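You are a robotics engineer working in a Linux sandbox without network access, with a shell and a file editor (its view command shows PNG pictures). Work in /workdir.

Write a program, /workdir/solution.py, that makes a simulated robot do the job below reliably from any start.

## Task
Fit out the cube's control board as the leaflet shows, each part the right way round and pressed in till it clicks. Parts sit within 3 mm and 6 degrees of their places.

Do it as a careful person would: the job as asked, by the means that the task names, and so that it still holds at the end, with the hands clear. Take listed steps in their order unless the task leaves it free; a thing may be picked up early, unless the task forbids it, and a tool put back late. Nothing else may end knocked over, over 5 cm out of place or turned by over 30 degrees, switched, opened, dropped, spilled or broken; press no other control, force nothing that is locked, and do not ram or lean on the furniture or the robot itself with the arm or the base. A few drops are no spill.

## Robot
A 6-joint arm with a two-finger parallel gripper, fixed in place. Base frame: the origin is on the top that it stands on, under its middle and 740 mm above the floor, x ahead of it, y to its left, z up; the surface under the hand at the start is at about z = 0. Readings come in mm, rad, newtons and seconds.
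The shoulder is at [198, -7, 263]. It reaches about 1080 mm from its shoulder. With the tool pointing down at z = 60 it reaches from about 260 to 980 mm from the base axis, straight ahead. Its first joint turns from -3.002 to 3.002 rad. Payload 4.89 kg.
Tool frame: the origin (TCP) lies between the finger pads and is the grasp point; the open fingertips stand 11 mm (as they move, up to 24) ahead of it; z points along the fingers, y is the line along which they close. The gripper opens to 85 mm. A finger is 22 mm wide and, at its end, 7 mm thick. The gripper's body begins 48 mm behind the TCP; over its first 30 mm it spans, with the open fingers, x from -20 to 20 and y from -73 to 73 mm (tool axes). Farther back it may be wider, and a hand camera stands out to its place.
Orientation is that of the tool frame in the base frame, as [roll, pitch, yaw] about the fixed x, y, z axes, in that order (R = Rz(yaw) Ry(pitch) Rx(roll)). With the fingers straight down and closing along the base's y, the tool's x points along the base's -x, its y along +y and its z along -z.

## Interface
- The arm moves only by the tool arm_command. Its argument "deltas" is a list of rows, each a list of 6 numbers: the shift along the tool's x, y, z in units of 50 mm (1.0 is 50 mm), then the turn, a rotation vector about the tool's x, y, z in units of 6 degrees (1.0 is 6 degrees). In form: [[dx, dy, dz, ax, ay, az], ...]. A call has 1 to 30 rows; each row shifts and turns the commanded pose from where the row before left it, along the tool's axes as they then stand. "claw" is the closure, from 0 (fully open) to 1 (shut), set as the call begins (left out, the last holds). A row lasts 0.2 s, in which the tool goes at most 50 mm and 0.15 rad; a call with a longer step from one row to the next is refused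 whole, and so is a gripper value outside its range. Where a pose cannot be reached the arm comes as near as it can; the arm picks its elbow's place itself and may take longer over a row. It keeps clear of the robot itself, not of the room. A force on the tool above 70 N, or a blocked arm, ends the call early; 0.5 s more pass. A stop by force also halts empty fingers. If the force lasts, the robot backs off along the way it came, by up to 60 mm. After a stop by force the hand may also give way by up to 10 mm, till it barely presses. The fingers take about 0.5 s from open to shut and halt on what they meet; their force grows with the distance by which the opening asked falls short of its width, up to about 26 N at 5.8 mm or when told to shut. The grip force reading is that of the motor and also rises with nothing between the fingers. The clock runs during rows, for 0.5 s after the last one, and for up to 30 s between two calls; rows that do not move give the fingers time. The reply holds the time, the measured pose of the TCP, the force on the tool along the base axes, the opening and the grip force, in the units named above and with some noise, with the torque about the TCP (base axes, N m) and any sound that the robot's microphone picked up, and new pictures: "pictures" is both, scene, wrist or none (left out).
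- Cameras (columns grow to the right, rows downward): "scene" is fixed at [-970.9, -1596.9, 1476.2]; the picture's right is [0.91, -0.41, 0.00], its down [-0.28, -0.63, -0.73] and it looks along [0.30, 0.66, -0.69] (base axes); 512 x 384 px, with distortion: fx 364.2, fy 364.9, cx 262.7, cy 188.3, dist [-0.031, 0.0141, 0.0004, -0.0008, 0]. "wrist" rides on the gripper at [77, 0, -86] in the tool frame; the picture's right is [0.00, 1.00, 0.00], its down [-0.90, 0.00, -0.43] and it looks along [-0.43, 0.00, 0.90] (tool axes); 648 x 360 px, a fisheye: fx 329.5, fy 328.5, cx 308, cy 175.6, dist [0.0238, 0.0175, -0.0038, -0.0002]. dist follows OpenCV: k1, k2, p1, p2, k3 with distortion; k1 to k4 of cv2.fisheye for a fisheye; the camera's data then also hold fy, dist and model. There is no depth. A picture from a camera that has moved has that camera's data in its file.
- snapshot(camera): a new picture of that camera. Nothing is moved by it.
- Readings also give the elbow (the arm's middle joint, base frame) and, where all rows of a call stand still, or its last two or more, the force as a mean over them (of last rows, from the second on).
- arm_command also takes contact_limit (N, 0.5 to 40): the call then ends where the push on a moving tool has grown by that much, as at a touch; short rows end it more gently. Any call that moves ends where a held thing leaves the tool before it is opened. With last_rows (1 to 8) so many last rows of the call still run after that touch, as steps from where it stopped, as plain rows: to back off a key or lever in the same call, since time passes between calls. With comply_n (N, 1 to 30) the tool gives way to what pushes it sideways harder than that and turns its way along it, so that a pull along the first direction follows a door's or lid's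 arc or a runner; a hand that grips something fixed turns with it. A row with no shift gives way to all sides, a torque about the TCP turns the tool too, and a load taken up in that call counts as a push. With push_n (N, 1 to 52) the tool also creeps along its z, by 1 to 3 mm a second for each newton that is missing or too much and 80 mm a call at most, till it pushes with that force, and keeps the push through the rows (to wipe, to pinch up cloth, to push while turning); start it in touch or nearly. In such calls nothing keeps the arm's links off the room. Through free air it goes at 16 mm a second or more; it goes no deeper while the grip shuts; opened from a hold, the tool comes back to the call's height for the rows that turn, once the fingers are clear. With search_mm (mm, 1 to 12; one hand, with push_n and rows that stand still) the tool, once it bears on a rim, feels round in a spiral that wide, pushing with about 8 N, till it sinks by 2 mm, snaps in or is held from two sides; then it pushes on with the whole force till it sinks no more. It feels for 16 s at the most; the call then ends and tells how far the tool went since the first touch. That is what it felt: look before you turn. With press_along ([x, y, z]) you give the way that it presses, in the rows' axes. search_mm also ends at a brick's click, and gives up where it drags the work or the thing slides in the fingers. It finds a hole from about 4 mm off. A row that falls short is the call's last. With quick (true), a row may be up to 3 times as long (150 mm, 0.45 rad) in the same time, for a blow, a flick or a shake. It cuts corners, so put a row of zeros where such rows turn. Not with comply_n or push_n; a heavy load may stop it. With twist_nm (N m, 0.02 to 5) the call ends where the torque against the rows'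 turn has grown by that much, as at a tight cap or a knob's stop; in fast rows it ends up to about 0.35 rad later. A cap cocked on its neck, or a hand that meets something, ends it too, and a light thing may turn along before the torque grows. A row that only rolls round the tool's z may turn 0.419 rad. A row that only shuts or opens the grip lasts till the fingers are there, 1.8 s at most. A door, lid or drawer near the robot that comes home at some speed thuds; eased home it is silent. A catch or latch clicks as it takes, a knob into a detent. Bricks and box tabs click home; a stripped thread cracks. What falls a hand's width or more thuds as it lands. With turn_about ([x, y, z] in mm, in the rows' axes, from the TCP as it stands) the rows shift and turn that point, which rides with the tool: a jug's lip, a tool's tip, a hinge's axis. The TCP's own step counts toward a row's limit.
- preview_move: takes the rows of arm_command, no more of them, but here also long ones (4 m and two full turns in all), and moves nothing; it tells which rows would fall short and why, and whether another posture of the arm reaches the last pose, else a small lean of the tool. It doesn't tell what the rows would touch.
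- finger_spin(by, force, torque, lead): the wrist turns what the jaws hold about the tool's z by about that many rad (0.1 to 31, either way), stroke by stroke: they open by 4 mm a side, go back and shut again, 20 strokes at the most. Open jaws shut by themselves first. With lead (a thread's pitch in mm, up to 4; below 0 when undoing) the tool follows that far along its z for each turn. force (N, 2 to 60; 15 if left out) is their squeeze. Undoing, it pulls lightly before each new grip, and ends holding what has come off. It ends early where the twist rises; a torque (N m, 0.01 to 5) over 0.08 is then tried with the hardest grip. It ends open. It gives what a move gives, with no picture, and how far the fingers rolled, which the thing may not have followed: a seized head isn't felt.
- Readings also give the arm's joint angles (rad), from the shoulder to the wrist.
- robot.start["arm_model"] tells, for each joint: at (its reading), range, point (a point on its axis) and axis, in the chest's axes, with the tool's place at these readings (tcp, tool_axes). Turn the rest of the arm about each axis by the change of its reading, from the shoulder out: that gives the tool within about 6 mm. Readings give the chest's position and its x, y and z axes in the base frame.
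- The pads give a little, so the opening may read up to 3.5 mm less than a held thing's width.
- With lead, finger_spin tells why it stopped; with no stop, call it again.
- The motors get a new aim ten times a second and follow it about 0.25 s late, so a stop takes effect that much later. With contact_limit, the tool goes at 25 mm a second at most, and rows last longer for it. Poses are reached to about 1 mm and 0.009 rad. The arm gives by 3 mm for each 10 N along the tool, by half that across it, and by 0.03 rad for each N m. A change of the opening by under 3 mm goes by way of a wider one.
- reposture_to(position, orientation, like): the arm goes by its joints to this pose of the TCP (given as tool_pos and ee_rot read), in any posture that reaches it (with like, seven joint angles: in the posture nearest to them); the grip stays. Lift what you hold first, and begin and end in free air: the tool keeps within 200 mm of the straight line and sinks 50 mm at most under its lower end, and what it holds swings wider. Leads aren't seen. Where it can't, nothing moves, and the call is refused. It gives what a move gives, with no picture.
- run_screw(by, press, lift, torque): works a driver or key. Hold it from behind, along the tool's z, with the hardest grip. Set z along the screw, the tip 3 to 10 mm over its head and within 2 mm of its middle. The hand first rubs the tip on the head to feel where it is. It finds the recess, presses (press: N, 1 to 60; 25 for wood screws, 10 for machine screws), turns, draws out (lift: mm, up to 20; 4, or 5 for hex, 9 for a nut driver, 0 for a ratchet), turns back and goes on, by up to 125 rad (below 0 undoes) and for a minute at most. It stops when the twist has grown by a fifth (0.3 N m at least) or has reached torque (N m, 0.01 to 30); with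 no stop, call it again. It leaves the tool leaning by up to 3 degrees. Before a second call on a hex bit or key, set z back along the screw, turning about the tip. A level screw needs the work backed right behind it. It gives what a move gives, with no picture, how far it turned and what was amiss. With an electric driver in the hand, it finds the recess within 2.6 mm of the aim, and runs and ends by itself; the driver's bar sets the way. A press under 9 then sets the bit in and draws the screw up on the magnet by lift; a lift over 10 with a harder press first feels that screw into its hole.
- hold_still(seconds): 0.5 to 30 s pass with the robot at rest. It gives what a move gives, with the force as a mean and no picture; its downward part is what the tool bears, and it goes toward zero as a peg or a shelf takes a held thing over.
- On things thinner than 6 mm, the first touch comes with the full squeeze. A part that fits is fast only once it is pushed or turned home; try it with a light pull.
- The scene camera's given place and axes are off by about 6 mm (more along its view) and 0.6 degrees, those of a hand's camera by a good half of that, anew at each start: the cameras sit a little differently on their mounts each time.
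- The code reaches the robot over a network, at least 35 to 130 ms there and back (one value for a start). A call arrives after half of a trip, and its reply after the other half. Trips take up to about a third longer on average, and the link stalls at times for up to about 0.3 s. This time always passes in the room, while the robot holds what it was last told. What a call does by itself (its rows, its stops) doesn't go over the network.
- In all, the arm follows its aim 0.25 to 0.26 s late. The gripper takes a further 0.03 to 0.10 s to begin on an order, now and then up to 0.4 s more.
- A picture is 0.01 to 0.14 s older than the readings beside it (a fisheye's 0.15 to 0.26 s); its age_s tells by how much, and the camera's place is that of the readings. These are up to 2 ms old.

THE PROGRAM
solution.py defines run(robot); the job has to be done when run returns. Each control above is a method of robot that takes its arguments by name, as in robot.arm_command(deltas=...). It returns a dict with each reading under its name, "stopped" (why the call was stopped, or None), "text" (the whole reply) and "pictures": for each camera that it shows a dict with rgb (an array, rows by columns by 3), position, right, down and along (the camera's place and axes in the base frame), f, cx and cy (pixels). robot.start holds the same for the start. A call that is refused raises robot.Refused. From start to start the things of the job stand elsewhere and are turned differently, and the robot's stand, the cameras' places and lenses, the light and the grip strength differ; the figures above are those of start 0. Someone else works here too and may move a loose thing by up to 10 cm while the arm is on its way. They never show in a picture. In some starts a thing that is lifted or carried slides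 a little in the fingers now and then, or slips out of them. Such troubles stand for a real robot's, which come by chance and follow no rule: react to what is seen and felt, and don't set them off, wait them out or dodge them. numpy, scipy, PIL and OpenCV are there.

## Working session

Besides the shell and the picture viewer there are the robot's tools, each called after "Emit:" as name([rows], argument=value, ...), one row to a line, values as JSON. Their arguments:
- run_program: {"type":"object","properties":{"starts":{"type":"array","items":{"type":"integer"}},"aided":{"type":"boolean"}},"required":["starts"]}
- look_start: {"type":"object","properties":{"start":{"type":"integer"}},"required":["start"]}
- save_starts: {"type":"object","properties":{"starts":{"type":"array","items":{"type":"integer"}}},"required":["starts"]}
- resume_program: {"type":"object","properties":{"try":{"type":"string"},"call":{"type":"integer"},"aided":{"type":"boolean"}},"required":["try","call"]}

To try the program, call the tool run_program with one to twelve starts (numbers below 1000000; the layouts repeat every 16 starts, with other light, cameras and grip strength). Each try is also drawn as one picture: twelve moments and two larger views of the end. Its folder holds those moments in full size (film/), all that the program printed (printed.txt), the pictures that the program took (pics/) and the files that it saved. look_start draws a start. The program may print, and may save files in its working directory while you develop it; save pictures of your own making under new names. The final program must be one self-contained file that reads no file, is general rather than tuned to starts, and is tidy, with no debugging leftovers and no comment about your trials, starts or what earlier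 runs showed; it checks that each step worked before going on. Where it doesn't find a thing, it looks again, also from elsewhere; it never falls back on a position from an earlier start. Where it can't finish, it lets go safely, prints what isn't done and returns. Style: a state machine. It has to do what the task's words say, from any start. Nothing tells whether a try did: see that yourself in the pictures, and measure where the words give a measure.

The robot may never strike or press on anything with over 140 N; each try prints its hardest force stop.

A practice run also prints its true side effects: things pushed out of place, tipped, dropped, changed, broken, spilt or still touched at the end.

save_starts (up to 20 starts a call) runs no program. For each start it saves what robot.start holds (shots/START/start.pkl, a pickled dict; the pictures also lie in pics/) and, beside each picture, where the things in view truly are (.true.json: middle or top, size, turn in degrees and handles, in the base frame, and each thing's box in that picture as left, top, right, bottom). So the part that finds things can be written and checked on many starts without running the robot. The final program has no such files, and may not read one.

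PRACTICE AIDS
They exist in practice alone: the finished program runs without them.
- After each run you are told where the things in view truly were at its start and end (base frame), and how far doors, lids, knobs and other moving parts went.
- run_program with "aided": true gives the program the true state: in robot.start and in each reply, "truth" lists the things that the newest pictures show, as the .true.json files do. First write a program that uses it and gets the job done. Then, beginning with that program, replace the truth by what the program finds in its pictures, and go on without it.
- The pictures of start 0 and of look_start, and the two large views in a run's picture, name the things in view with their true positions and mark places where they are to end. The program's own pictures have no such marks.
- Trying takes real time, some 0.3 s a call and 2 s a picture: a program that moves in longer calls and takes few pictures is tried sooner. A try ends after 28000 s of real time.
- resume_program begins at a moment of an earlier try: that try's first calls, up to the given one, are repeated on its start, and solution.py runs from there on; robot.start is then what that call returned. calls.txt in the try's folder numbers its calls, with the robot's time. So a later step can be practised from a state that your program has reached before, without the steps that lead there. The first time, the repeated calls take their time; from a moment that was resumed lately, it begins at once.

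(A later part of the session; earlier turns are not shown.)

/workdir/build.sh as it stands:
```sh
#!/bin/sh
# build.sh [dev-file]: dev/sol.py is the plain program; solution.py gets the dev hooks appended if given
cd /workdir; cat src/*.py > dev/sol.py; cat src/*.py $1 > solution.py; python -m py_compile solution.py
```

```bash
cd /workdir && cat src/30_body.py && cat dev/hook.py && ./build.sh dev/hook.py
```

```text
# ------------------------------------------------------------------------------- the robot's body

SHOULDER = np.array([60., 0., 263.])
UPPER_ARM, FOREARM, SIDESTEP, WRIST, HAND = 425., 392., 134., 100., 242.
JOINT_LOW = np.array([-2.4, -1.0, .25, -1.12, -2.75, -3.0])
JOINT_HIGH = np.array([2.4, 1.9, 2.83, 4.73, 2.75, 3.0])
CAMERA = shifted(77, 0, -86) @ turned('y', -25.5) @ turned('z', 90)
PLATE = box('black', 266, 345, 68, 100, 17, -39.5)
MAST_PLACE, MAST_RADIUS = np.array([-85., -168.]), 30
STAND = Shape(PLATE, box('black', 150, 150, 0, 68), rod('black', 2 * MAST_RADIUS, 100, 1200, *MAST_PLACE))
MAST_CENTRES = np.array([(*MAST_PLACE, z) for z in range(100, 700, 25)])


def arm_points(joints):
    """Elbow, forearm's end and wrist, and the axes of the last three joints, for one or many postures."""
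    base, shoulder, elbow, first, second, _ = np.moveaxis(np.asarray(joints), -1, 0)[..., None]
    ahead = np.cos(base) * (1, 0, 0) + np.sin(base) * (0, 1, 0)
    side = np.cos(base) * (0, 1, 0) - np.sin(base) * (1, 0, 0)
    at_elbow = SHOULDER + UPPER_ARM * (np.sin(shoulder) * ahead + np.cos(shoulder) * UP)
    at_end = at_elbow + FOREARM * (np.sin(shoulder + elbow) * ahead + np.cos(shoulder + elbow) * UP)
    pitch = shoulder + elbow - first
    back = np.sin(pitch) * UP - np.cos(pitch) * ahead
    along = np.cos(second) * side - np.sin(second) * (np.sin(pitch) * ahead + np.cos(pitch) * UP)
    return at_elbow, at_end, at_end + SIDESTEP * side - WRIST * back, side, back, along


def tool_pose(joints):
    _, _, wrist, _, back, along = arm_points(joints)
    roll = np.asarray(joints)[..., 5:]
    x = np.cos(roll) * back + np.sin(roll) * np.cross(along, back)
    pose = np.zeros(roll.shape[:-1] + (4, 4))
    pose[..., :3, :] = np.stack([x, np.cross(along, x), along, wrist + HAND * along], -1)
    pose[..., 3, 3] = 1
    return pose


def joints_for(pose, flip):
    """Joint angles for one or many tool poses, with the wrist bent one way (1) or the other (-1); NaN if none."""
    along, x = pose[..., :3, 2], pose[..., :3, 0]
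    wrist = pose[..., :3, 3] - HAND * along - SHOULDER
    with np.errstate(invalid='ignore', divide='ignore'):
        base = np.arctan2(wrist[..., 1], wrist[..., 0]) - np.arcsin(SIDESTEP / length(wrist[..., :2]))
        ahead = np.stack([np.cos(base), np.sin(base), 0 * base], -1)
        second = flip * np.arccos(along[..., 1] * ahead[..., 0] - along[..., 0] * ahead[..., 1])
        pitch = np.arctan2(-flip * (along * ahead).sum(-1), -flip * along[..., 2])
        out, height = (wrist * ahead).sum(-1) - WRIST * np.cos(pitch), wrist[..., 2] + WRIST * np.sin(pitch)
        elbow = np.arccos((out ** 2 + height ** 2 - UPPER_ARM ** 2 - FOREARM ** 2) / (2 * UPPER_ARM * FOREARM))
        shoulder = np.arctan2(out, height) - np.arctan2(FOREARM * np.sin(elbow), UPPER_ARM + FOREARM * np.cos(elbow))
        first = (shoulder + elbow - pitch + 1.9 - .6 * flip) % (2 * np.pi) - 1.9 + .6 * flip
    back = np.sin(pitch)[..., None] * UP - np.cos(pitch)[..., None] * ahead
    roll = np.arctan2(-(back * pose[..., :3, 1]).sum(-1), (back * x).sum(-1))
    return np.stack([base, shoulder, elbow, first, second, roll], -1)


def within_range(joints):
    """Whether the joints are within their ranges and the wrist is away from its straight position."""
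    return ((joints > JOINT_LOW) & (joints < JOINT_HIGH)).all(-1) & (abs(joints[..., 4]) > .35)


def posture_for(pose):
    joints = joints_for(pose, 1)
    return joints if within_range(joints) else joints_for(pose, -1)


# The links as rows of balls: base column, shoulder, upper arm, elbow, forearm and three wrist links.
LINKS = ([72] * 4, [72] * 2, [58] * 9, [66] * 2, [68, 62, 50] + [46] * 6, [52] * 3, [54] * 3, [50] * 4)
LINK_RADII = np.concatenate(LINKS).astype(float)
LINK_INDEX = np.repeat(np.arange(len(LINKS)), [len(link) for link in LINKS])


def link_centres(joints):
    elbow, end, wrist, side, back, along = arm_points(joints)
    shoulder = np.broadcast_to(SHOULDER, side.shape)
    spans = ((shoulder - 140 * UP, shoulder + 10 * UP), (shoulder + 80 * side, shoulder + 150 * side),
             (shoulder + 138 * side, elbow + 138 * side), (elbow + 150 * side, elbow + 75 * side),
             (elbow + 7 * side, end + 7 * side), (end - 12 * side, end + 90 * side),
             (end + SIDESTEP * side + 24 * back, wrist - 15 * back), (wrist - 20 * along, wrist + 100 * along))
    return np.concatenate([np.linspace(a, b, len(link), axis=-2) for (a, b), link in zip(spans, LINKS)], -2)


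def fingertip(opening):
    """How far the fingertips stand ahead of the TCP."""
    return np.sqrt(57.5 ** 2 - (opening / 2 - 5.7) ** 2) - 33.2


def finger_solids(opening):
    """Pads, their brackets and the linkage of both fingers, in the tool frame."""
    tip, half = fingertip(opening), opening / 2
    pieces = [(11, half, half + 7.5, tip - 37.5, tip), (7.5, half + 7, half + 13, tip - 30, tip - 5.5),
              (7.5, half + 7, half + 16, tip - 40, tip - 9), (13.5, half + 1, half + 20, tip - 52, tip - 36),
              (19.5, half + 1, half + 15, tip - 56, tip - 38)]
    for share in (0, .33, .67, 1):
        y, z = half + 25.5 + share * (30 - .85 * half), tip - 51 - share * (13 + tip + .5 * half)
        pieces.append((13.5, y - 7, y + 6.5, z - 9, z + 6))
        y, z = half + 7.5 + share * (5.7 - half), tip - 52 - share * (22 + tip)
        pieces.append((19.5, y - 7, y + 7, z - 7, z + 7))
    return [box('black', 2 * x, outer - inner, bottom, top, 0, side * (inner + outer) / 2)
            for x, inner, outer, bottom, top in pieces for side in (1, -1)]


PALM = (box('black', 76, 86, -140, -76), box('black', 20, 54, -130, -78, -44), box('black', 66, 36, -122, -80, 64))


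@functools.lru_cache(maxsize=None)
def hand_balls(opening):
    """Points all over the hand, in the tool frame, each with the room that it is to be given."""
    fingers = finger_solids(opening)
    points = np.vstack([surface_points(solid, 4.5) for solid in fingers[:6]]
                       + [surface_points(solid, 14) for solid in fingers[6:] + list(PALM)])
    return points, np.clip((fingertip(opening) - 12 - points[:, 2]) / 14, 0, 6)


@functools.lru_cache(maxsize=None)
def hand_outline(opening):
    """Fewer points of the hand, for the way through free air."""
    fingers = finger_solids(opening)
    return np.vstack([surface_points(solid, 30) for solid in fingers[:2] + fingers[6:12] + fingers[18:20] + list(PALM)])


def self_gaps(joints, hand):
    """The least room between the robot's own pieces, for each posture with its points of the hand."""
    def between(points, radii, links):
        balls = centres[:, links]
        squares = (points ** 2).sum(-1)[..., None] + (balls ** 2).sum(-1)[:, None] - 2 * points @ balls.swapaxes(1, 2)
        return ((np.sqrt(abs(squares)) - LINK_RADII[links]).min(-1) - radii).min(-1)

    centres, moving, wrist = link_centres(joints), LINK_INDEX >= 1, LINK_INDEX >= 5
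    return np.min([(STAND.gaps(centres[:, moving]) - LINK_RADII[moving]).min(-1), STAND.gaps(hand).min(-1),
                   between(centres[:, wrist], LINK_RADII[wrist], LINK_INDEX <= 2), between(hand, 0, LINK_INDEX <= 4)], 0)


# ---- dev hooks
import pickle, time, traceback
LOG = []
def dprint(*a):
    open('dev.txt', 'a').write(' '.join(map(str, a)) + '\n')
def pz(T): return np.r_[T[:3, 3], np.degrees(Rotation.from_matrix(T[:3, :3]).as_rotvec())].round(1).tolist()
class Spy:
    def __init__(s, r): s.r = r; s.start = r.start; s.Refused = r.Refused; s.keep(r.start, {})
    def keep(s, o, k):
        LOG.append(dict(o, args=k, pictures={c: {a: b for a, b in p.items() if a != 'rgb'} | {'png': cv2.imencode('.png', p['rgb'])[1]} for c, p in o['pictures'].items()}))
        dprint('   ', len(LOG) - 1, o['t'], len(k.get('deltas', [])), 'L%g' % k['contact_limit'] if 'contact_limit' in k else '', o['tool_pos'], o.get('mean force', o['ft_force']), 'w', o['grip_width'], 'PIC' if o['pictures'] else '', (o['stopped'] or '')[:17 if 'as was asked' in (o['stopped'] or '') else 150], o.get('heard', ''), [v for a, v in o.items() if a.startswith('out of') or 'search_mm' in k and isinstance(v, str) and a not in ('text', 'heard', 'stopped') and 'joints' not in a] or '')
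        return o
    def __getattr__(s, n): return lambda **k: s.keep(getattr(s.r, n)(**k), k)
STATES = []
STRESS = []; STRESS_BOARDS = [(480, 300), (330, -394)]; DROPPED = set(); real_carry = Job.carry
def carry(self):
    if not STRESS or self.place in DROPPED: return real_carry(self)
    DROPPED.add(self.place); d = self.plan.drop; way = turned('z', self.random.uniform(0, 360))[:3, 0]; off = way * self.random.uniform(35, 75) + 4 * UP
    self.approach(d._replace(tool=shifted(*off) @ d.tool), look=False)
    self.arm.shift(-way * 40, step=20, opening=self.arm.opening + 14); self.arm.shift(UP * 15); self.arm.move([], opening=0)
    raise Setback('STRESS drop')
Job.carry = carry
def spy_state(name):
    f = getattr(Job, name)
    @functools.wraps(f)
    def g(self):
        sc = self.scene
        if LOG[-1]['t'] > TMAX or time.process_time() > TMAX / 2: raise SystemError('time')
        dprint('==', name, self.place and (PLACES.index(self.place), self.place.kind.name), 'call', len(LOG) - 1, 'cpu', round(time.process_time()))
        STATES.append(dict(name=name, call=len(LOG) - 1, lens=self.arm.lens.copy(), table=sc.table, board=sc.board, holder=sc.holder, leaflet=sc.leaflet, held=self.held, joints=self.arm.joints,
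                           loose=[(KINDS.index(p.kind), p.pose, p.doubt, p.quality, p.area) for p in sc.loose], filled=[PLACES.index(p) for p in sc.filled],
                           place=self.place and PLACES.index(self.place), part=self.part and (KINDS.index(self.part.kind), self.part.pose), pi=sc.loose.index(self.part) if self.part in sc.loose else None))
        try: r = f(self)
        except Setback as e: dprint('SETBACK', name, e); raise
        if name == 'make_plan' and self.plan is NO_PLAN: dprint('plan NONE')
        elif name == 'make_plan':
            p = self.plan; dprint('plan', 'direct' if self.to_socket else 'STAGE', round(p.cost, 1), 'flip', p.pick.flip, 'lean', lean_of(p.pick.tool).round(), lean_of(p.drop.tool).round(), 'w', p.grasp.width, 'h', p.grasp.height, 'open', p.pick.opening, p.drop.opening, 'way', len(p.pick.way), len(p.drop.way))
        if name == 'calibrate': dprint('lens', self.arm.lens.round(2), 'board', pz(sc.board), 'leaflet', pz(sc.leaflet), 'holder', sc.holder is not None and pz(sc.holder), 'n', len(sc.loose), 'missing', [k.name for k in KINDS if sc.missing(k)])
        return r
    setattr(Job, name, g)
for n in 'orient survey calibrate choose search look make_plan pick carry insert release set_down nudge press recover inspect finish'.split(): spy_state(n)
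def spy_fn(name, fmt):
    f = globals()[name]
    def g(*a, **k):
        r = f(*a, **k); dprint('  ', name, None if r is None else fmt(r, *a)); return r
    globals()[name] = g
spy_fn('locate_part', lambda r, sc, part, P: (r.middle.round(1).tolist(), round(yaw_of(r.pose), 1), 'tilt', round(180 - lean_of(r.pose)), 'q', round(float(r.quality), 2), len(P)))
spy_fn('track_board', lambda r, sc, p, b, *a: pz(inverse(b) @ r))
spy_fn('slide_in_hand', lambda r, *a: r)
spy_fn('plan_nudge', lambda r, *a: r[1])
spy_fn('stands_in_socket', lambda r, *a: r)
ONLY = None; TMAX = 2200; MOST_SETBACKS = 8; T0 = time.time(); real_print = print
def print(*a): dprint('PRINT', *a)
def run(robot):
    np.set_printoptions(legacy='1.25', suppress=True, linewidth=200)
    job = Job(Spy(robot))
    STRESS.extend(1 for t in robot.start.get('truth', []) if t['name'] == 'control board' and any(length(np.subtract(t['centre'][:2], b)) < 5 for b in STRESS_BOARDS))
    if STRESS: globals().update(TMAX=3000)
    if ONLY:
        for i, p in enumerate(PLACES):
            if i not in ONLY: job.setbacks[p] = 99
    try: job.run()
    except Exception: real_print(traceback.format_exc()[-400:])
    real_print('open', [i for i, p in enumerate(PLACES) if p not in job.scene.filled], 'real', round(time.time() - T0), 'calls', len(LOG), 't', LOG[-1]['t'], 'cpu', round(time.process_time()))
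    pickle.dump(LOG, open('log.pkl', 'wb')); pickle.dump(STATES, open('states.pkl', 'wb'))
```

Emit:
run_program(starts=[0,1,2,5,6,7,9,13,14,15], aided=true)

```text
start 0: the program ran to its end; ended at 1091 s after 329 calls; force stops 0; side effects: none; picture: runs/017_start0/film.png
truly, at the start (base frame, mm): control board middle [300.0, -480.0, 19.0], turned -90.0 degrees; black processor module middle [224.0, -192.0, 7.0], turned 36.0 degrees; green regulator module middle [34.0, -428.0, 11.0], turned 64.0 degrees; purple gyro module middle [378.0, -272.0, 7.0], turned 97.0 degrees; blue radio module middle [328.0, -128.0, 7.0], turned -108.0 degrees; white display module middle [426.0, -91.0, 8.0], turned 124.0 degrees; red driver module middle [392.0, -195.0, 13.0], turned -21.0 degrees; red driver module middle [147.0, -234.0, 13.0], turned -48.0 degrees; red driver module middle [284.0, -265.0, 13.0], turned -58.0 degrees; yellow fuse middle [376.0, -700.0, 2.0], turned 127.0 degrees; yellow fuse middle [427.0, -414.0, 2.0], turned -37.0 degrees; yellow fuse middle [197.0, -713.0, 12.0], turned 106.0 degrees; green terminal block middle [80.0, -764.0, 12.0], turned 114.0 degrees; green terminal block middle [159.0, -713.0, 12.0], turned 11.0 degrees; green terminal block middle [444.0, -923.0, 7.0], turned -48.0 degrees; orange terminal block middle [184.0, -451.0, 7.0], turned 129.0 degrees
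truly, at the end (base frame, mm): control board middle [300.0, -480.0, 19.0], turned -90.0 degrees; black processor module middle [286.0, -552.0, 24.0], turned -90.0 degrees; green regulator module middle [312.0, -502.0, 28.0], turned -90.0 degrees; purple gyro module middle [246.0, -502.0, 23.0], turned -90.0 degrees; blue radio module middle [346.0, -601.0, 24.0], turned -89.0 degrees; white display module middle [252.0, -599.0, 24.0], turned -90.0 degrees; red driver module middle [291.0, -358.0, 29.0], turned -90.0 degrees; red driver module middle [292.0, -450.0, 29.0], turned -89.0 degrees; red driver module middle [292.0, -404.0, 29.0], turned -90.0 degrees; yellow fuse middle [336.0, -450.0, 27.0], turned -90.0 degrees; green terminal block middle [367.0, -450.0, 29.0], turned -89.0 degrees; green terminal block middle [367.0, -404.0, 29.0], turned -90.0 degrees; orange terminal block middle [367.0, -502.0, 29.0], turned -90.0 degrees; teal relay middle [362.0, -552.0, 29.0], turned -89.0 degrees; grey knob middle [242.0, -450.0, 35.0], turned -9.0 degrees; grey knob middle [242.0, -404.0, 35.0], turned -114.0 degrees
open [] real 1723 calls 330 t 1090.9 cpu 231

start 1: the program ran to its end; ended at 1230 s after 365 calls; force stops 0; side effects: none; picture: runs/017_start1/film.png
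truly, at the start (base frame, mm): control board middle [300.0, 420.0, 19.0], turned -90.0 degrees; black processor module middle [372.0, 769.0, 7.0], turned -88.0 degrees; green regulator module middle [253.0, 832.0, 11.0], turned -173.0 degrees; blue radio module middle [350.0, 857.0, 7.0], turned 6.0 degrees; white display module middle [513.0, 742.0, 8.0], turned 102.0 degrees; red driver module middle [309.0, 617.0, 13.0], turned 3.0 degrees; red driver module middle [393.0, 638.0, 13.0], turned -12.0 degrees; red driver module middle [306.0, 705.0, 13.0], turned 76.0 degrees; yellow fuse middle [252.0, 156.0, 16.0], turned 114.0 degrees; green terminal block middle [486.0, 42.0, 12.0], turned -7.0 degrees; green terminal block middle [388.0, 140.0, 7.0], turned -79.0 degrees; orange terminal block middle [507.0, 134.0, 7.0], turned 123.0 degrees; teal relay middle [425.0, 14.0, 13.0], turned 44.0 degrees; grey knob middle [395.0, 221.0, 8.0], turned 144.0 degrees; grey knob middle [517.0, 173.0, 8.0], turned 122.0 degrees; leaflet middle [559.0, 420.0, 133.0], turned -90.0 degrees
truly, at the end (base frame, mm): control board middle [300.0, 420.0, 19.0], turned -90.0 degrees; black processor module middle [286.0, 348.0, 24.0], turned -89.0 degrees; green regulator module middle [312.0, 398.0, 29.0], turned -90.0 degrees; purple gyro module middle [246.0, 397.0, 23.0], turned -90.0 degrees; blue radio module middle [346.0, 299.0, 25.0], turned -90.0 degrees; white display module middle [252.0, 301.0, 24.0], turned -90.0 degrees; red driver module middle [291.0, 542.0, 29.0], turned -90.0 degrees; red driver module middle [291.0, 496.0, 29.0], turned -90.0 degrees; red driver module middle [291.0, 450.0, 29.0], turned -90.0 degrees; yellow fuse middle [335.0,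 450.0, 27.0], turned 88.0 degrees; green terminal block middle [366.0, 450.0, 29.0], turned -90.0 degrees; green terminal block middle [366.0, 496.0, 29.0], turned -90.0 degrees; orange terminal block middle [367.0, 398.0, 29.0], turned -90.0 degrees; teal relay middle [362.0, 348.0, 30.0], turned -90.0 degrees; grey knob middle [241.0, 449.0, 35.0], turned -26.0 degrees; grey knob middle [241.0, 495.0, 35.0], turned 45.0 degrees
open [] real 1866 calls 366 t 1230.1 cpu 246

start 2: the program ran to its end; ended at 1084 s after 352 calls; force stops 0; side effects: none; picture: runs/017_start2/film.png
truly, at the start (base frame, mm): control board middle [540.0, -262.0, 19.0], turned 45.0 degrees; black processor module middle [548.0, 51.0, 7.0], turned 76.0 degrees; green regulator module middle [328.0, 44.0, 11.0], turned -119.0 degrees; purple gyro module middle [432.0, 216.0, 7.0], turned -24.0 degrees; blue radio module middle [474.0, 297.0, 7.0], turned -21.0 degrees; white display module middle [247.0, -5.0, 8.0], turned -54.0 degrees; red driver module middle [410.0, 4.0, 13.0], turned 177.0 degrees; red driver module middle [331.0, -102.0, 13.0], turned -2.0 degrees; red driver module middle [392.0, -129.0, 13.0], turned 153.0 degrees; yellow fuse middle [911.0, -220.0, 2.0], turned -29.0 degrees; yellow fuse middle [596.0, -518.0, 2.0], turned -20.0 degrees; green terminal block middle [883.0, -251.0, 12.0], turned 97.0 degrees; green terminal block middle [888.0, -386.0, 7.0], turned -158.0 degrees; green terminal block middle [731.0, -215.0, 7.0], turned -77.0 degrees; orange terminal block middle [619.0, 16.0, 7.0], turned -162.0 degrees; teal relay middle [824.0, -219.0, 13.0], turned 50.0 degrees
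truly, at the end (base frame, mm): control board middle [539.0, -261.0, 19.0], turned 45.0 degrees; black processor module middle [601.0, -221.0, 24.0], turned 45.0 degrees; green regulator module middle [547.0, -238.0, 28.0], turned 45.0 degrees; purple gyro module middle [593.0, -285.0, 25.0], turned 45.0 degrees; blue radio module middle [593.0, -144.0, 24.0], turned 45.0 degrees; white display module middle [658.0, -212.0, 24.0], turned 44.0 degrees; red driver module middle [458.0, -353.0, 29.0], turned 44.0 degrees; red driver module middle [491.0, -321.0, 29.0], turned 45.0 degrees; red driver module middle [524.0, -288.0, 29.0], turned 45.0 degrees; yellow fuse middle [493.0, -257.0, 27.0], turned 45.0 degrees; yellow fuse middle [427.0, -322.0, 27.0], turned -136.0 degrees; yellow fuse middle [460.0, -289.0, 27.0], turned 45.0 degrees; green terminal block middle [438.0, -267.0, 29.0], turned 45.0 degrees; green terminal block middle [471.0, -235.0, 29.0], turned 44.0 degrees; green terminal block middle [405.0, -299.0, 29.0], turned 45.0 degrees; orange terminal block middle [508.0, -198.0, 29.0], turned 44.0 degrees
open [] real 1731 calls 353 t 1084.0 cpu 204

start 5: the program ran to its end; ended at 1310 s after 415 calls; force stops 0; side effects: none; picture: runs/017_start5/film.png
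truly, at the start (base frame, mm): control board middle [516.0, -134.0, 19.0], turned -49.0 degrees; black processor module middle [344.0, 39.0, 7.0], turned 3.0 degrees; green regulator module middle [287.0, -27.0, 11.0], turned -171.0 degrees; purple gyro module middle [383.0, 107.0, 7.0], turned -67.0 degrees; blue radio module middle [370.0, 179.0, 7.0], turned -161.0 degrees; white display module middle [459.0, 125.0, 8.0], turned -130.0 degrees; red driver module middle [491.0, 177.0, 13.0], turned 169.0 degrees; red driver module middle [432.0, 313.0, 13.0], turned 4.0 degrees; red driver module middle [410.0, -225.0, 13.0], turned 20.0 degrees; yellow fuse middle [831.0, -389.0, 2.0], turned 12.0 degrees; yellow fuse middle [407.0, -357.0, 2.0], turned -71.0 degrees; yellow fuse middle [897.0, -239.0, 2.0], turned 176.0 degrees; green terminal block middle [846.0, -220.0, 12.0], turned 86.0 degrees; green terminal block middle [929.0, -132.0, 7.0], turned -146.0 degrees; green terminal block middle [537.0, -339.0, 7.0], turned 56.0 degrees; orange terminal block middle [716.0, -227.0, 7.0], turned -30.0 degrees
truly, at the end (base frame, mm): control board middle [515.0, -134.0, 19.0], turned -48.0 degrees; black processor module middle [553.0, -197.0, 24.0], turned -48.0 degrees; green regulator module middle [539.0, -142.0, 28.0], turned -48.0 degrees; purple gyro module middle [490.0, -186.0, 23.0], turned -48.0 degrees; blue radio module middle [630.0, -193.0, 24.0], turned -48.0 degrees; white display module middle [559.0, -255.0, 24.0], turned -48.0 degrees; red driver module middle [428.0, -48.0, 29.0], turned -48.0 degrees; red driver module middle [459.0, -83.0, 29.0], turned -48.0 degrees; red driver module middle [489.0, -117.0, 29.0], turned -48.0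 degrees; yellow fuse middle [461.0, -19.0, 27.0], turned 132.0 degrees; yellow fuse middle [522.0, -88.0, 27.0], turned 133.0 degrees; green terminal block middle [545.0, -67.0, 29.0], turned -49.0 degrees; green terminal block middle [515.0, -33.0, 29.0], turned -48.0 degrees; orange terminal block middle [580.0, -106.0, 29.0], turned -49.0 degrees; teal relay middle [610.0, -146.0, 30.0], turned -48.0 degrees; grey knob middle [391.0, -82.0, 35.0], turned 118.0 degrees
open [] real 1937 calls 416 t 1310.5 cpu 271

start 6: the program ran to its end; ended at 1180 s after 349 calls; force stops 0; side effects: none; picture: runs/017_start6/film.png
truly, at the start (base frame, mm): control board middle [300.0, -430.0, 19.0], turned -90.0 degrees; black processor module middle [317.0, -6.0, 7.0], turned -32.0 degrees; green regulator module middle [359.0, -118.0, 11.0], turned 127.0 degrees; purple gyro module middle [228.0, -178.0, 7.0], turned -115.0 degrees; blue radio module middle [487.0, -5.0, 7.0], turned 154.0 degrees; white display module middle [392.0, -33.0, 8.0], turned -15.0 degrees; red driver module middle [424.0, -129.0, 13.0], turned -80.0 degrees; red driver module middle [340.0, -202.0, 13.0], turned -46.0 degrees; red driver module middle [401.0, -197.0, 13.0], turned -128.0 degrees; yellow fuse middle [112.0, -375.0, 2.0], turned -98.0 degrees; yellow fuse middle [114.0, -536.0, 2.0], turned -43.0 degrees; yellow fuse middle [45.0, -593.0, 2.0], turned -111.0 degrees; green terminal block middle [411.0, -628.0, 12.0], turned 70.0 degrees; green terminal block middle [190.0, -529.0, 7.0], turned 43.0 degrees; green terminal block middle [350.0, -685.0, 7.0], turned -58.0 degrees; orange terminal block middle [379.0, -730.0, 7.0], turned -177.0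 degrees
truly, at the end (base frame, mm): control board middle [300.0, -430.0, 19.0], turned -90.0 degrees; black processor module middle [286.0, -502.0, 24.0], turned -90.0 degrees; green regulator module middle [312.0, -452.0, 28.0], turned -90.0 degrees; purple gyro module middle [246.0, -452.0, 23.0], turned -89.0 degrees; blue radio module middle [346.0, -551.0, 24.0], turned -90.0 degrees; white display module middle [252.0, -549.0, 24.0], turned -90.0 degrees; red driver module middle [292.0, -400.0, 29.0], turned -90.0 degrees; red driver module middle [292.0, -308.0, 29.0], turned -90.0 degrees; red driver module middle [292.0, -354.0, 29.0], turned -90.0 degrees; yellow fuse middle [336.0, -400.0, 27.0], turned 88.0 degrees; green terminal block middle [367.0, -400.0, 29.0], turned -90.0 degrees; green terminal block middle [367.0, -354.0, 29.0], turned -90.0 degrees; orange terminal block middle [367.0, -452.0, 29.0], turned -89.0 degrees; teal relay middle [362.0, -502.0, 29.0], turned -90.0 degrees; grey knob middle [242.0, -400.0, 35.0], turned 121.0 degrees; grey knob middle [242.0, -308.0, 35.0], turned 112.0 degrees
open [] real 1824 calls 350 t 1180.2 cpu 263

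start 7: the program ran to its end; ended at 1111 s after 327 calls; force stops 0; side effects: none; picture: runs/017_start7/film.png
truly, at the start (base frame, mm): control board middle [473.0, 86.0, 19.0], turned 139.0 degrees; black processor module middle [535.0, 297.0, 7.0], turned 20.0 degrees; green regulator module middle [602.0, 255.0, 11.0], turned 31.0 degrees; purple gyro module middle [845.0, 347.0, 7.0], turned 58.0 degrees; blue radio module middle [692.0, 159.0, 7.0], turned -163.0 degrees; white display module middle [645.0, 208.0, 8.0], turned 41.0 degrees; red driver module middle [854.0, 214.0, 13.0], turned 113.0 degrees; red driver module middle [741.0, 254.0, 13.0], turned -118.0 degrees; red driver module middle [741.0, 337.0, 13.0], turned -52.0 degrees; yellow fuse middle [227.0, 101.0, 2.0], turned -32.0 degrees; yellow fuse middle [409.0, -53.0, 2.0], turned 103.0 degrees; yellow fuse middle [390.0, -298.0, 2.0], turned 154.0 degrees; green terminal block middle [377.0, -139.0, 12.0], turned 55.0 degrees; green terminal block middle [178.0, -173.0, 7.0], turned 127.0 degrees; green terminal block middle [491.0, -113.0, 7.0], turned 116.0 degrees; orange terminal block middle [441.0, -211.0, 7.0], turned 161.0 degrees
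truly, at the end (base frame, mm): control board middle [472.0, 87.0, 19.0], turned 139.0 degrees; black processor module middle [427.0, 145.0, 24.0], turned 139.0 degrees; green regulator module middle [447.0, 93.0, 28.0], turned 139.0 degrees; purple gyro module middle [491.0, 142.0, 23.0], turned 139.0 degrees; blue radio module middle [350.0, 132.0, 24.0], turned 139.0 degrees; white display module middle [414.0, 201.0, 24.0], turned 139.0 degrees; red driver module middle [534.0, 43.0, 29.0], turned 139.0 degrees; red driver module middle [499.0, 73.0, 29.0], turned 139.0 degrees; red driver module middle [568.0, 12.0, 29.0], turned 140.0 degrees; yellow fuse middle [470.0, 40.0, 27.0], turned 141.0 degrees; yellow fuse middle [539.0, -21.0, 27.0], turned 139.0 degrees; green terminal block middle [450.0, 17.0, 29.0], turned 139.0 degrees; green terminal block middle [519.0, -44.0, 29.0], turned 136.0 degrees; orange terminal block middle [411.0, 51.0, 29.0], turned 139.0 degrees; teal relay middle [377.0, 88.0, 29.0], turned 139.0 degrees; grey knob middle [602.0, 50.0, 35.0], turned -140.0 degrees
open [] real 1745 calls 328 t 1111.2 cpu 212

start 9: the program ran to its end; ended at 1074 s after 334 calls; force stops 0; side effects: none; picture: runs/017_start9/film.png
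truly, at the start (base frame, mm): control board middle [478.0, -43.0, 19.0], turned -41.0 degrees; black processor module middle [201.0, -23.0, 7.0], turned -117.0 degrees; green regulator module middle [333.0, -153.0, 11.0], turned -153.0 degrees; purple gyro module middle [307.0, 119.0, 7.0], turned -91.0 degrees; blue radio module middle [303.0, 326.0, 7.0], turned 79.0 degrees; white display module middle [253.0, -92.0, 8.0], turned -33.0 degrees; red driver module middle [176.0, 156.0, 13.0], turned 148.0 degrees; red driver module middle [312.0, 243.0, 13.0], turned 89.0 degrees; red driver module middle [221.0, 237.0, 13.0], turned -48.0 degrees; yellow fuse middle [713.0, -191.0, 2.0], turned 162.0 degrees; yellow fuse middle [842.0, -239.0, 2.0], turned 96.0 degrees; yellow fuse middle [629.0, -223.0, 12.0], turned 148.0 degrees; green terminal block middle [648.0, -134.0, 12.0], turned -164.0 degrees; green terminal block middle [525.0, -340.0, 12.0], turned -53.0 degrees; green terminal block middle [706.0, -105.0, 7.0], turned 39.0 degrees; orange terminal block middle [594.0, -170.0, 7.0], turned -101.0 degrees
truly, at the end (base frame, mm): control board middle [477.0, -43.0, 19.0], turned -41.0 degrees; black processor module middle [522.0, -100.0, 24.0], turned -42.0 degrees; green regulator module middle [502.0, -48.0, 28.0], turned -41.0 degrees; purple gyro module middle [458.0, -98.0, 23.0], turned -41.0 degrees; blue radio module middle [599.0, -88.0, 24.0], turned -40.0 degrees; white display module middle [535.0, -157.0, 25.0], turned -42.0 degrees; red driver module middle [449.0, -29.0, 29.0], turned -41.0 degrees; red driver module middle [380.0, 32.0, 29.0], turned -41.0 degrees; red driver module middle [415.0, 1.0, 29.0], turned -41.0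 degrees; yellow fuse middle [444.0, 34.0, 27.0], turned -42.0 degrees; yellow fuse middle [478.0, 4.0, 27.0], turned 138.0 degrees; green terminal block middle [499.0, 28.0, 29.0], turned -42.0 degrees; green terminal block middle [464.0, 58.0, 29.0], turned -41.0 degrees; green terminal block middle [430.0, 88.0, 29.0], turned -41.0 degrees; orange terminal block middle [538.0, -7.0, 29.0], turned -41.0 degrees; teal relay middle [572.0, -43.0, 29.0], turned -41.0 degrees
open [] real 1652 calls 335 t 1073.6 cpu 200

start 13: the program ran to its end; ended at 1134 s after 353 calls; force stops 0; side effects: none; picture: runs/017_start13/film.png
truly, at the start (base frame, mm): control board middle [521.0, -94.0, 19.0], turned -48.0 degrees; black processor module middle [476.0, 213.0, 7.0], turned -159.0 degrees; green regulator module middle [432.0, -243.0, 11.0], turned 171.0 degrees; purple gyro module middle [548.0, 178.0, 7.0], turned -84.0 degrees; blue radio module middle [379.0, 148.0, 7.0], turned 156.0 degrees; white display module middle [415.0, 269.0, 8.0], turned -49.0 degrees; red driver module middle [369.0, -198.0, 13.0], turned 136.0 degrees; red driver module middle [520.0, 284.0, 13.0], turned 63.0 degrees; red driver module middle [271.0, 200.0, 13.0], turned -171.0 degrees; yellow fuse middle [523.0, -292.0, 2.0], turned 40.0 degrees; yellow fuse middle [664.0, -219.0, 2.0], turned -68.0 degrees; green terminal block middle [619.0, -298.0, 12.0], turned -4.0 degrees; green terminal block middle [609.0, -385.0, 7.0], turned 19.0 degrees; grey knob middle [493.0, -259.0, 8.0], turned -34.0 degrees; grey knob middle [793.0, -409.0, 8.0], turned -18.0 degrees; grey knob middle [911.0, -395.0, 8.0], turned -25.0 degrees
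truly, at the end (base frame, mm): control board middle [519.0, -94.0, 19.0], turned -47.0 degrees; black processor module middle [558.0, -156.0, 24.0], turned -48.0 degrees; green regulator module middle [543.0, -102.0, 28.0], turned -47.0 degrees; purple gyro module middle [495.0, -146.0, 23.0], turned -48.0 degrees; blue radio module middle [635.0, -152.0, 25.0], turned -48.0 degrees; white display module middle [565.0, -214.0, 24.0], turned -47.0 degrees; red driver module middle [462.0, -43.0, 29.0], turned -48.0 degrees; red driver module middle [493.0, -77.0, 29.0], turned -47.0 degrees; red driver module middle [431.0, -9.0, 29.0], turned -48.0 degrees; yellow fuse middle [526.0, -47.0, 27.0], turned 130.0 degrees; yellow fuse middle [464.0, 20.0, 27.0], turned 131.0 degrees; green terminal block middle [517.0, 7.0, 29.0], turned -48.0 degrees; green terminal block middle [549.0, -26.0, 29.0], turned -47.0 degrees; orange terminal block middle [584.0, -65.0, 29.0], turned -48.0 degrees; teal relay middle [614.0, -105.0, 29.0], turned -47.0 degrees; grey knob middle [425.0, -77.0, 35.0], turned -69.0 degrees
open [] real 1737 calls 354 t 1133.6 cpu 198

start 14: the program ran to its end; ended at 1234 s after 394 calls; force stops 0; side effects: none; picture: runs/017_start14/film.png
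truly, at the start (base frame, mm): control board middle [300.0, -480.0, 19.0], turned -90.0 degrees; black processor module middle [225.0, -194.0, 7.0], turned -100.0 degrees; green regulator module middle [147.0, -504.0, 11.0], turned 7.0 degrees; purple gyro module middle [167.0, -332.0, 7.0], turned 31.0 degrees; blue radio module middle [501.0, -122.0, 7.0], turned -61.0 degrees; white display module middle [260.0, -29.0, 8.0], turned -156.0 degrees; red driver module middle [320.0, -202.0, 13.0], turned -25.0 degrees; red driver module middle [520.0, -178.0, 13.0], turned 76.0 degrees; red driver module middle [394.0, -272.0, 13.0], turned 97.0 degrees; yellow fuse middle [141.0, -413.0, 2.0], turned 149.0 degrees; yellow fuse middle [391.0, -827.0, 2.0], turned 0.0 degrees; yellow fuse middle [143.0, -666.0, 2.0], turned -135.0 degrees; green terminal block middle [376.0, -687.0, 12.0], turned 24.0 degrees; green terminal block middle [377.0, -886.0, 7.0], turned -42.0 degrees; green terminal block middle [225.0, -844.0, 7.0], turned 85.0 degrees; orange terminal block middle [466.0, -880.0, 7.0], turned 54.0 degrees
truly, at the end (base frame, mm): control board middle [300.0, -480.0, 19.0], turned -90.0 degrees; black processor module middle [286.0, -552.0, 24.0], turned -90.0 degrees; green regulator module middle [312.0, -502.0, 28.0], turned -90.0 degrees; purple gyro module middle [246.0, -502.0, 23.0], turned -90.0 degrees; blue radio module middle [346.0, -601.0, 24.0], turned -90.0 degrees; white display module middle [252.0, -599.0, 24.0], turned -90.0 degrees; red driver module middle [292.0, -358.0, 29.0], turned -90.0 degrees; red driver module middle [292.0, -450.0, 29.0], turned -90.0 degrees; red driver module middle [292.0, -404.0, 29.0], turned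 -90.0 degrees; yellow fuse middle [336.0, -450.0, 27.0], turned 89.0 degrees; green terminal block middle [367.0, -403.0, 29.0], turned -90.0 degrees; green terminal block middle [367.0, -449.0, 29.0], turned -90.0 degrees; orange terminal block middle [367.0, -502.0, 29.0], turned -89.0 degrees; teal relay middle [362.0, -551.0, 29.0], turned -90.0 degrees; grey knob middle [242.0, -358.0, 35.0], turned 115.0 degrees; grey knob middle [242.0, -450.0, 35.0], turned -115.0 degrees
open [] real 1862 calls 395 t 1234.0 cpu 243

start 15: the program ran to its end; ended at 2079 s after 603 calls; force stops 0; side effects: none; picture: runs/017_start15/film.png
truly, at the start (base frame, mm): control board middle [250.0, -430.0, 19.0], turned -90.0 degrees; black processor module middle [84.0, -240.0, 7.0], turned 158.0 degrees; green regulator module middle [175.0, -173.0, 11.0], turned -102.0 degrees; purple gyro module middle [312.0, 13.0, 7.0], turned 61.0 degrees; blue radio module middle [372.0, -218.0, 7.0], turned 15.0 degrees; white display module middle [318.0, -111.0, 8.0], turned -94.0 degrees; red driver module middle [460.0, -144.0, 13.0], turned 48.0 degrees; red driver module middle [374.0, -340.0, 13.0], turned 16.0 degrees; red driver module middle [447.0, -74.0, 13.0], turned -16.0 degrees; green terminal block middle [363.0, -659.0, 12.0], turned -147.0 degrees; green terminal block middle [475.0, -744.0, 7.0], turned 146.0 degrees; teal relay middle [383.0, -594.0, 13.0], turned 88.0 degrees; grey knob middle [374.0, -503.0, 8.0], turned 13.0 degrees; leaflet middle [509.0, -424.0, 133.0], turned -91.0 degrees
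truly, at the end (base frame, mm): control board middle [250.0, -424.0, 19.0], turned -89.0 degrees; black processor module middle [121.0, -177.0, 7.0], turned 160.0 degrees; green regulator module middle [263.0, -446.0, 28.0], turned -89.0 degrees; purple gyro module middle [197.0, -448.0, 23.0], turned -89.0 degrees; blue radio module middle [299.0, -544.0, 24.0], turned -89.0 degrees; white display module middle [205.0, -545.0, 24.0], turned -89.0 degrees; red driver module middle [242.0, -395.0, 29.0], turned -89.0 degrees; red driver module middle [240.0, -303.0, 29.0], turned -89.0 degrees; red driver module middle [241.0, -349.0, 29.0], turned -89.0 degrees; yellow fuse middle [286.0, -394.0, 27.0], turned 90.0 degrees; yellow fuse middle [285.0, -348.0, 27.0], turned 91.0 degrees; yellow fuse middle [284.0, -302.0, 27.0], turned -87.0 degrees; green terminal block middle [317.0, -393.0, 29.0], turned -88.0 degrees; green terminal block middle [315.0, -301.0, 29.0], turned -89.0 degrees; green terminal block middle [316.0, -347.0, 29.0], turned -89.0 degrees; grey knob middle [191.0, -350.0, 35.0], turned 161.0 degrees
open [0, 15] real 2793 calls 604 t 2079.1 cpu 426
```

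```bash
cd /workdir; cat dev/ev.sh dev/st.sh; for s in 0 1 2 5 6 7 9 13 14 15; do echo "--- $s"; sh dev/ev.sh 017_start$s | cut -c1-150; done
```

```text
#!/bin/sh
# ev.sh RUN : setbacks with the state line and last locate before them
awk '/^== /{s=$0} /locate_part/{l=$0} /^plan/{p=$0} /^    [0-9]/{c=$1} /^SETBACK/{sub(/^== [a-z_]* /,"",s); sub(/ call.*/,"",s); sub(/^SETBACK /,""); sub(/ *locate_part/,"",l); print c, s, substr($0,1,70), (($1=="pick"||$1=="look"||$1=="make_plan")?l:"")}' /workdir/runs/$1/dev.txt
#!/bin/sh
# st.sh RUN from to : condensed state log
awk -v a=$2 -v b=$3 '/^    [0-9]/{c=$1} c>=a&&c<=b{ if(/^== /){ if($2!="choose"&&$2!="make_plan"){ printf "%s%s@%s", ($3!=k?"\n" $3 $4 " ":" "), substr($2,1,4), c; k=$3} } else if(/locate_part/){gsub(/[\047(),]|locate_part|tilt/,""); gsub(/ +/," "); printf " {%s}", $0} else if(/^plan/){printf " <%s %s %s/%s>", $2,$3,$7,$8} else if(/^SETBACK/){printf " !%s!", substr($0,9,38)} else if(/slide_in/&&$2>0){printf " slide%s",$2} else if(/plan_nudge/){printf " push%d,%d",substr($2,2)$3,$4} }' /workdir/runs/$1/dev.txt; echo
--- 0
146 (9, 'fuse') release the fuse does not stand in its socket 
--- 1
--- 2
122 (7, 'driver') carry stopped in row 7: the held thing left the tool; the commanded po 
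307 (16, 'knob') insert the hand met something on its way down 
--- 5
62 (3, 'display') carry stopped in row 7: the held thing left the tool; the commanded po 
273 (12, 'green block') set_down stopped in row 27: the held thing left the tool; the commande 
282 (12, 'green block') carry stopped in row 12: the held thing left the tool; the commanded p 
327 (14, 'relay') carry stopped in row 21: the held thing left the tool; the commanded p 
--- 6
32 (1, 'gyro') look the gyro is not where it was seen  ([210.4, -182.6, 9.8], 33.4, 'tilt', 48, 'q', -0.9, 1)
145 (8, 'fuse') release the fuse does not stand in its socket 
--- 7
154 (9, 'fuse') release the fuse does not stand in its socket 
--- 9
--- 13
--- 14
30 (1, 'gyro') pick the part has left the fingers  ([167.4, -332.4, 6.7], 30.3, 'tilt', 0, 'q', 0.73, 2)
31 (1, 'gyro') recover stopped in row 2: the held thing left the tool; the commanded  
122 (7, 'driver') carry stopped in row 7: the held thing left the tool; the commanded po 
242 (12, 'green block') set_down stopped in row 1: the held thing left the tool; the commanded 
--- 15
19 (0, 'processor') pick the fingers did not close on the part  ([83.7, -240.5, 7.2], 157.8, 'tilt', 0, 'q', 0.62, 2)
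21 (0, 'processor') look the processor is not where it was seen  ([107.6, -205.3, 14.7], -145.5, 'tilt', 75, 'q', -0.43, 1)
83 (0, 'processor') search no processor is to be seen 
370 (15, 'orange block') insert the hand met something on its way down 
374 (15, 'orange block') set_down the hand met something on its way down 
378 (15, 'orange block') set_down the hand met something on its way down 
382 (15, 'orange block') set_down the hand met something on its way down 
386 (15, 'orange block') set_down the hand met something on its way down 
390 (15, 'orange block') set_down the hand met something on its way down 
394 (15, 'orange block') set_down the hand met something on its way down 
398 (15, 'orange block') set_down the hand met something on its way down 
402 (15, 'orange block') set_down the hand met something on its way down 
441 (18, 'knob') nudge the hand met something on its way down 
517 (14, 'relay') press the relay does not click home 
519 (14, 'relay') look the relay is not where it was seen  ([323.3, -478.5, 24.3], 122.1, 'tilt', 90, 'q', -0.02, 1)
```

```bash
cd /workdir && cat dev/rv.py dev/t_see.py dev/t_crop.py; awk '/^    [0-9]/{c=$1} c>=11&&c<=24' runs/017_start15/dev.txt | cut -c1-220
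```

```text
from dv import *
class Run:
    def __init__(s,name):
        s.dir=(glob.glob(f'/workdir/runs/{name}') or glob.glob(f'/workdir/runs/{name}*'))[0]; s.L=pickle.load(open(s.dir+'/log.pkl','rb')); s.S=pickle.load(open(s.dir+'/states.pkl','rb')); s.lens=s.S[-1]['lens']
    def pic(s,i):
        o=s.L[i]; d=o['pictures']['wrist']; return Picture(dict(d,rgb=cv2.imdecode(d['png'],1)),s.lens,toolof(o),np.delete(o['joint angles'],2),o['grip_width'])
    def state(s,call,name=None): return [t for t in s.S if t['call']<=call and name in(None,t['name'])][-1]
    def scene(s,t):
        if isinstance(t,int): t=s.state(t)
        sc=Scene(); sc.table,sc.board,sc.holder,sc.leaflet=[t[k] for k in('table','board','holder','leaflet')]
        sc.loose=[Part(KINDS[k],*r) for k,*r in t['loose']]; sc.filled={PLACES[i] for i in t['filled']}
        part=sc.loose[t['pi']] if t['pi'] is not None else t['part'] and Part(KINDS[t['part'][0]],t['part'][1])
        return sc,part,None if t['place'] is None else PLACES[t['place']]
    def pics(s,*names):
        """(state, next state, call) for each picture taken in such states"""
        return [(a,b,i) for a,b in zip(s.S,s.S[1:]) if a['name'] in names for i in range(a['call']+1,b['call']+1) if 'wrist' in s.L[i]['pictures']]
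    def truth(s,i,kind,near):
        T=[t for t in s.L[i].get('truth',[]) if NAMES.get(t['name']) is kind and length(np.array(t['centre'])-near)<25]
        return T and (T[0]['centre'],T[0]['yaw'],T[0]['tilt'])
def crop(p,shape,pose,size=160,text='',r=8,edges=True):
    q=Patch(p,apply(pose,shape.middle),shape.radius+r,(shape.radius+r)/size*2)
    return overlay(shape,pose if edges else shifted(0,0,-9999),q,size,text)
from rv import *
# t_see.py run:call[,call] ... -> whole pictures
ims=[]
for a in sys.argv[3:]:
    r,cs=a.split(':'); R=Run(r)
    for c in cs.split(','):
        im=gam(R.pic(int(c)).data['rgb']); cv2.putText(im,f'{r}:{c}',(2,14),0,.5,(0,0,255)); ims.append(im)
show(ims,int(sys.argv[1]),float(sys.argv[2]))
from rv import *
import re
# t_crop.py cols size r run:call,... -> crop round the part of the state after that call, with the located pose
ims=[]; cols,size,r=map(int,sys.argv[1:4])
for a in sys.argv[4:]:
    rn,cs=a.split(':'); R=Run(rn)
    for c in map(int,cs.split(',')):
        t=[t for t in R.S if t['call']>=c][0]; sc,part,place=R.scene(t)
        ims.append(crop(R.pic(c),part.kind.shape,part.pose,size,f'{rn[9:]}:{c}',r))
show(ims,cols)
    11 70.3 15  [283.9, -735.0, 129.1] [0.25, -0.13, -0.09] w 85.0 PIC   
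lens [-1.06  1.2   7.07  0.01 -0.01 -0.23  0.01 -0.    0.   -0.  ] board [250.1, -430.1, 0.0, 0.0, 0.0, -89.8] leaflet [416.0, -420.0, 0.0, -27.4, 27.4, -86.9] holder [238.4, -734.9, 0.0, -0.0, 0.0, -79.4] n 20 missing [
== choose None call 11 cpu 39
== look (0, 'processor') call 11 cpu 39
    12 89.5 23  [107.3, -297.4, 98.2] [-0.15, 0.45, 0.27] w 85.0 PIC   
   locate_part ([83.6, -240.7, 7.2], 157.8, 'tilt', 0, 'q', 0.62, 1)
== make_plan (0, 'processor') call 12 cpu 41
plan STAGE 9.8 flip -1 lean 35.0 35.0 w 31.6 h 2.5 open 45.6 45.6 way 4 3
== pick (0, 'processor') call 12 cpu 51
    13 107.5 28  [308.8, -307.5, 388.9] [-0.2, 1.0, 0.3] w 46.2    
    14 113.8 28  [235.5, -593.6, 299.3] [-0.7, -0.2, -1.1] w 46.2    
    15 119.8 27  [69.0, -294.6, 82.2] [0.17, 0.29, -0.43] w 46.2 PIC   
   locate_part ([83.7, -240.5, 7.2], 157.8, 'tilt', 0, 'q', 0.62, 2)
    16 125.4 11 L6 [70.0, -295.4, 32.0] [-0.2, -0.9, -0.6] w 46.2    
    17 128.1 10 L6 [78.9, -251.0, 32.0] [-0.1, 0.3, 0.1] w 46.2    
    18 129.5 4 L3 [79.8, -251.1, 27.2] [0.6, 0.3, 0.4] w 46.2    
    19 130.8 2  [79.7, -251.3, 27.4] [-0.17, 0.11, -0.13] w 0.0    
SETBACK pick the fingers did not close on the part
PRINT pick: the fingers did not close on the part
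== recover (0, 'processor') call 19 cpu 54
    20 132.8 7  [69.9, -294.1, 83.4] [0.3, -0.2, 0.5] w 0.0    
== choose (0, 'processor') call 20 cpu 54
== look (0, 'processor') call 20 cpu 54
    21 137.4 19  [84.0, -286.7, 104.4] [-0.29, 0.1, -0.11] w 85.4 PIC   
   locate_part ([107.6, -205.3, 14.7], -145.5, 'tilt', 75, 'q', -0.43, 1)
SETBACK look the processor is not where it was seen
PRINT look: the processor is not where it was seen
== recover (0, 'processor') call 21 cpu 56
== choose (0, 'processor') call 21 cpu 56
== search (0, 'processor') call 21 cpu 56
    22 140.4 4  [79.7, -297.8, 130.9] [-0.07, 0.1, 0.34] w 85.4 PIC   
== choose (0, 'processor') call 22 cpu 56
== search (0, 'processor') call 22 cpu 56
    23 145.0 16  [146.1, -277.6, 121.9] [-0.01, -0.33, 0.0] w 85.4 PIC   
== choose (0, 'processor') call 23 cpu 57
== search (0, 'processor') call 23 cpu 57
    24 147.4 5  [156.0, -268.3, 118.6] [0.1, 0.03, -0.06] w 85.4 PIC   
== choose (0, 'processor') call 24 cpu 58
== search (0, 'processor') call 24 cpu 58
```

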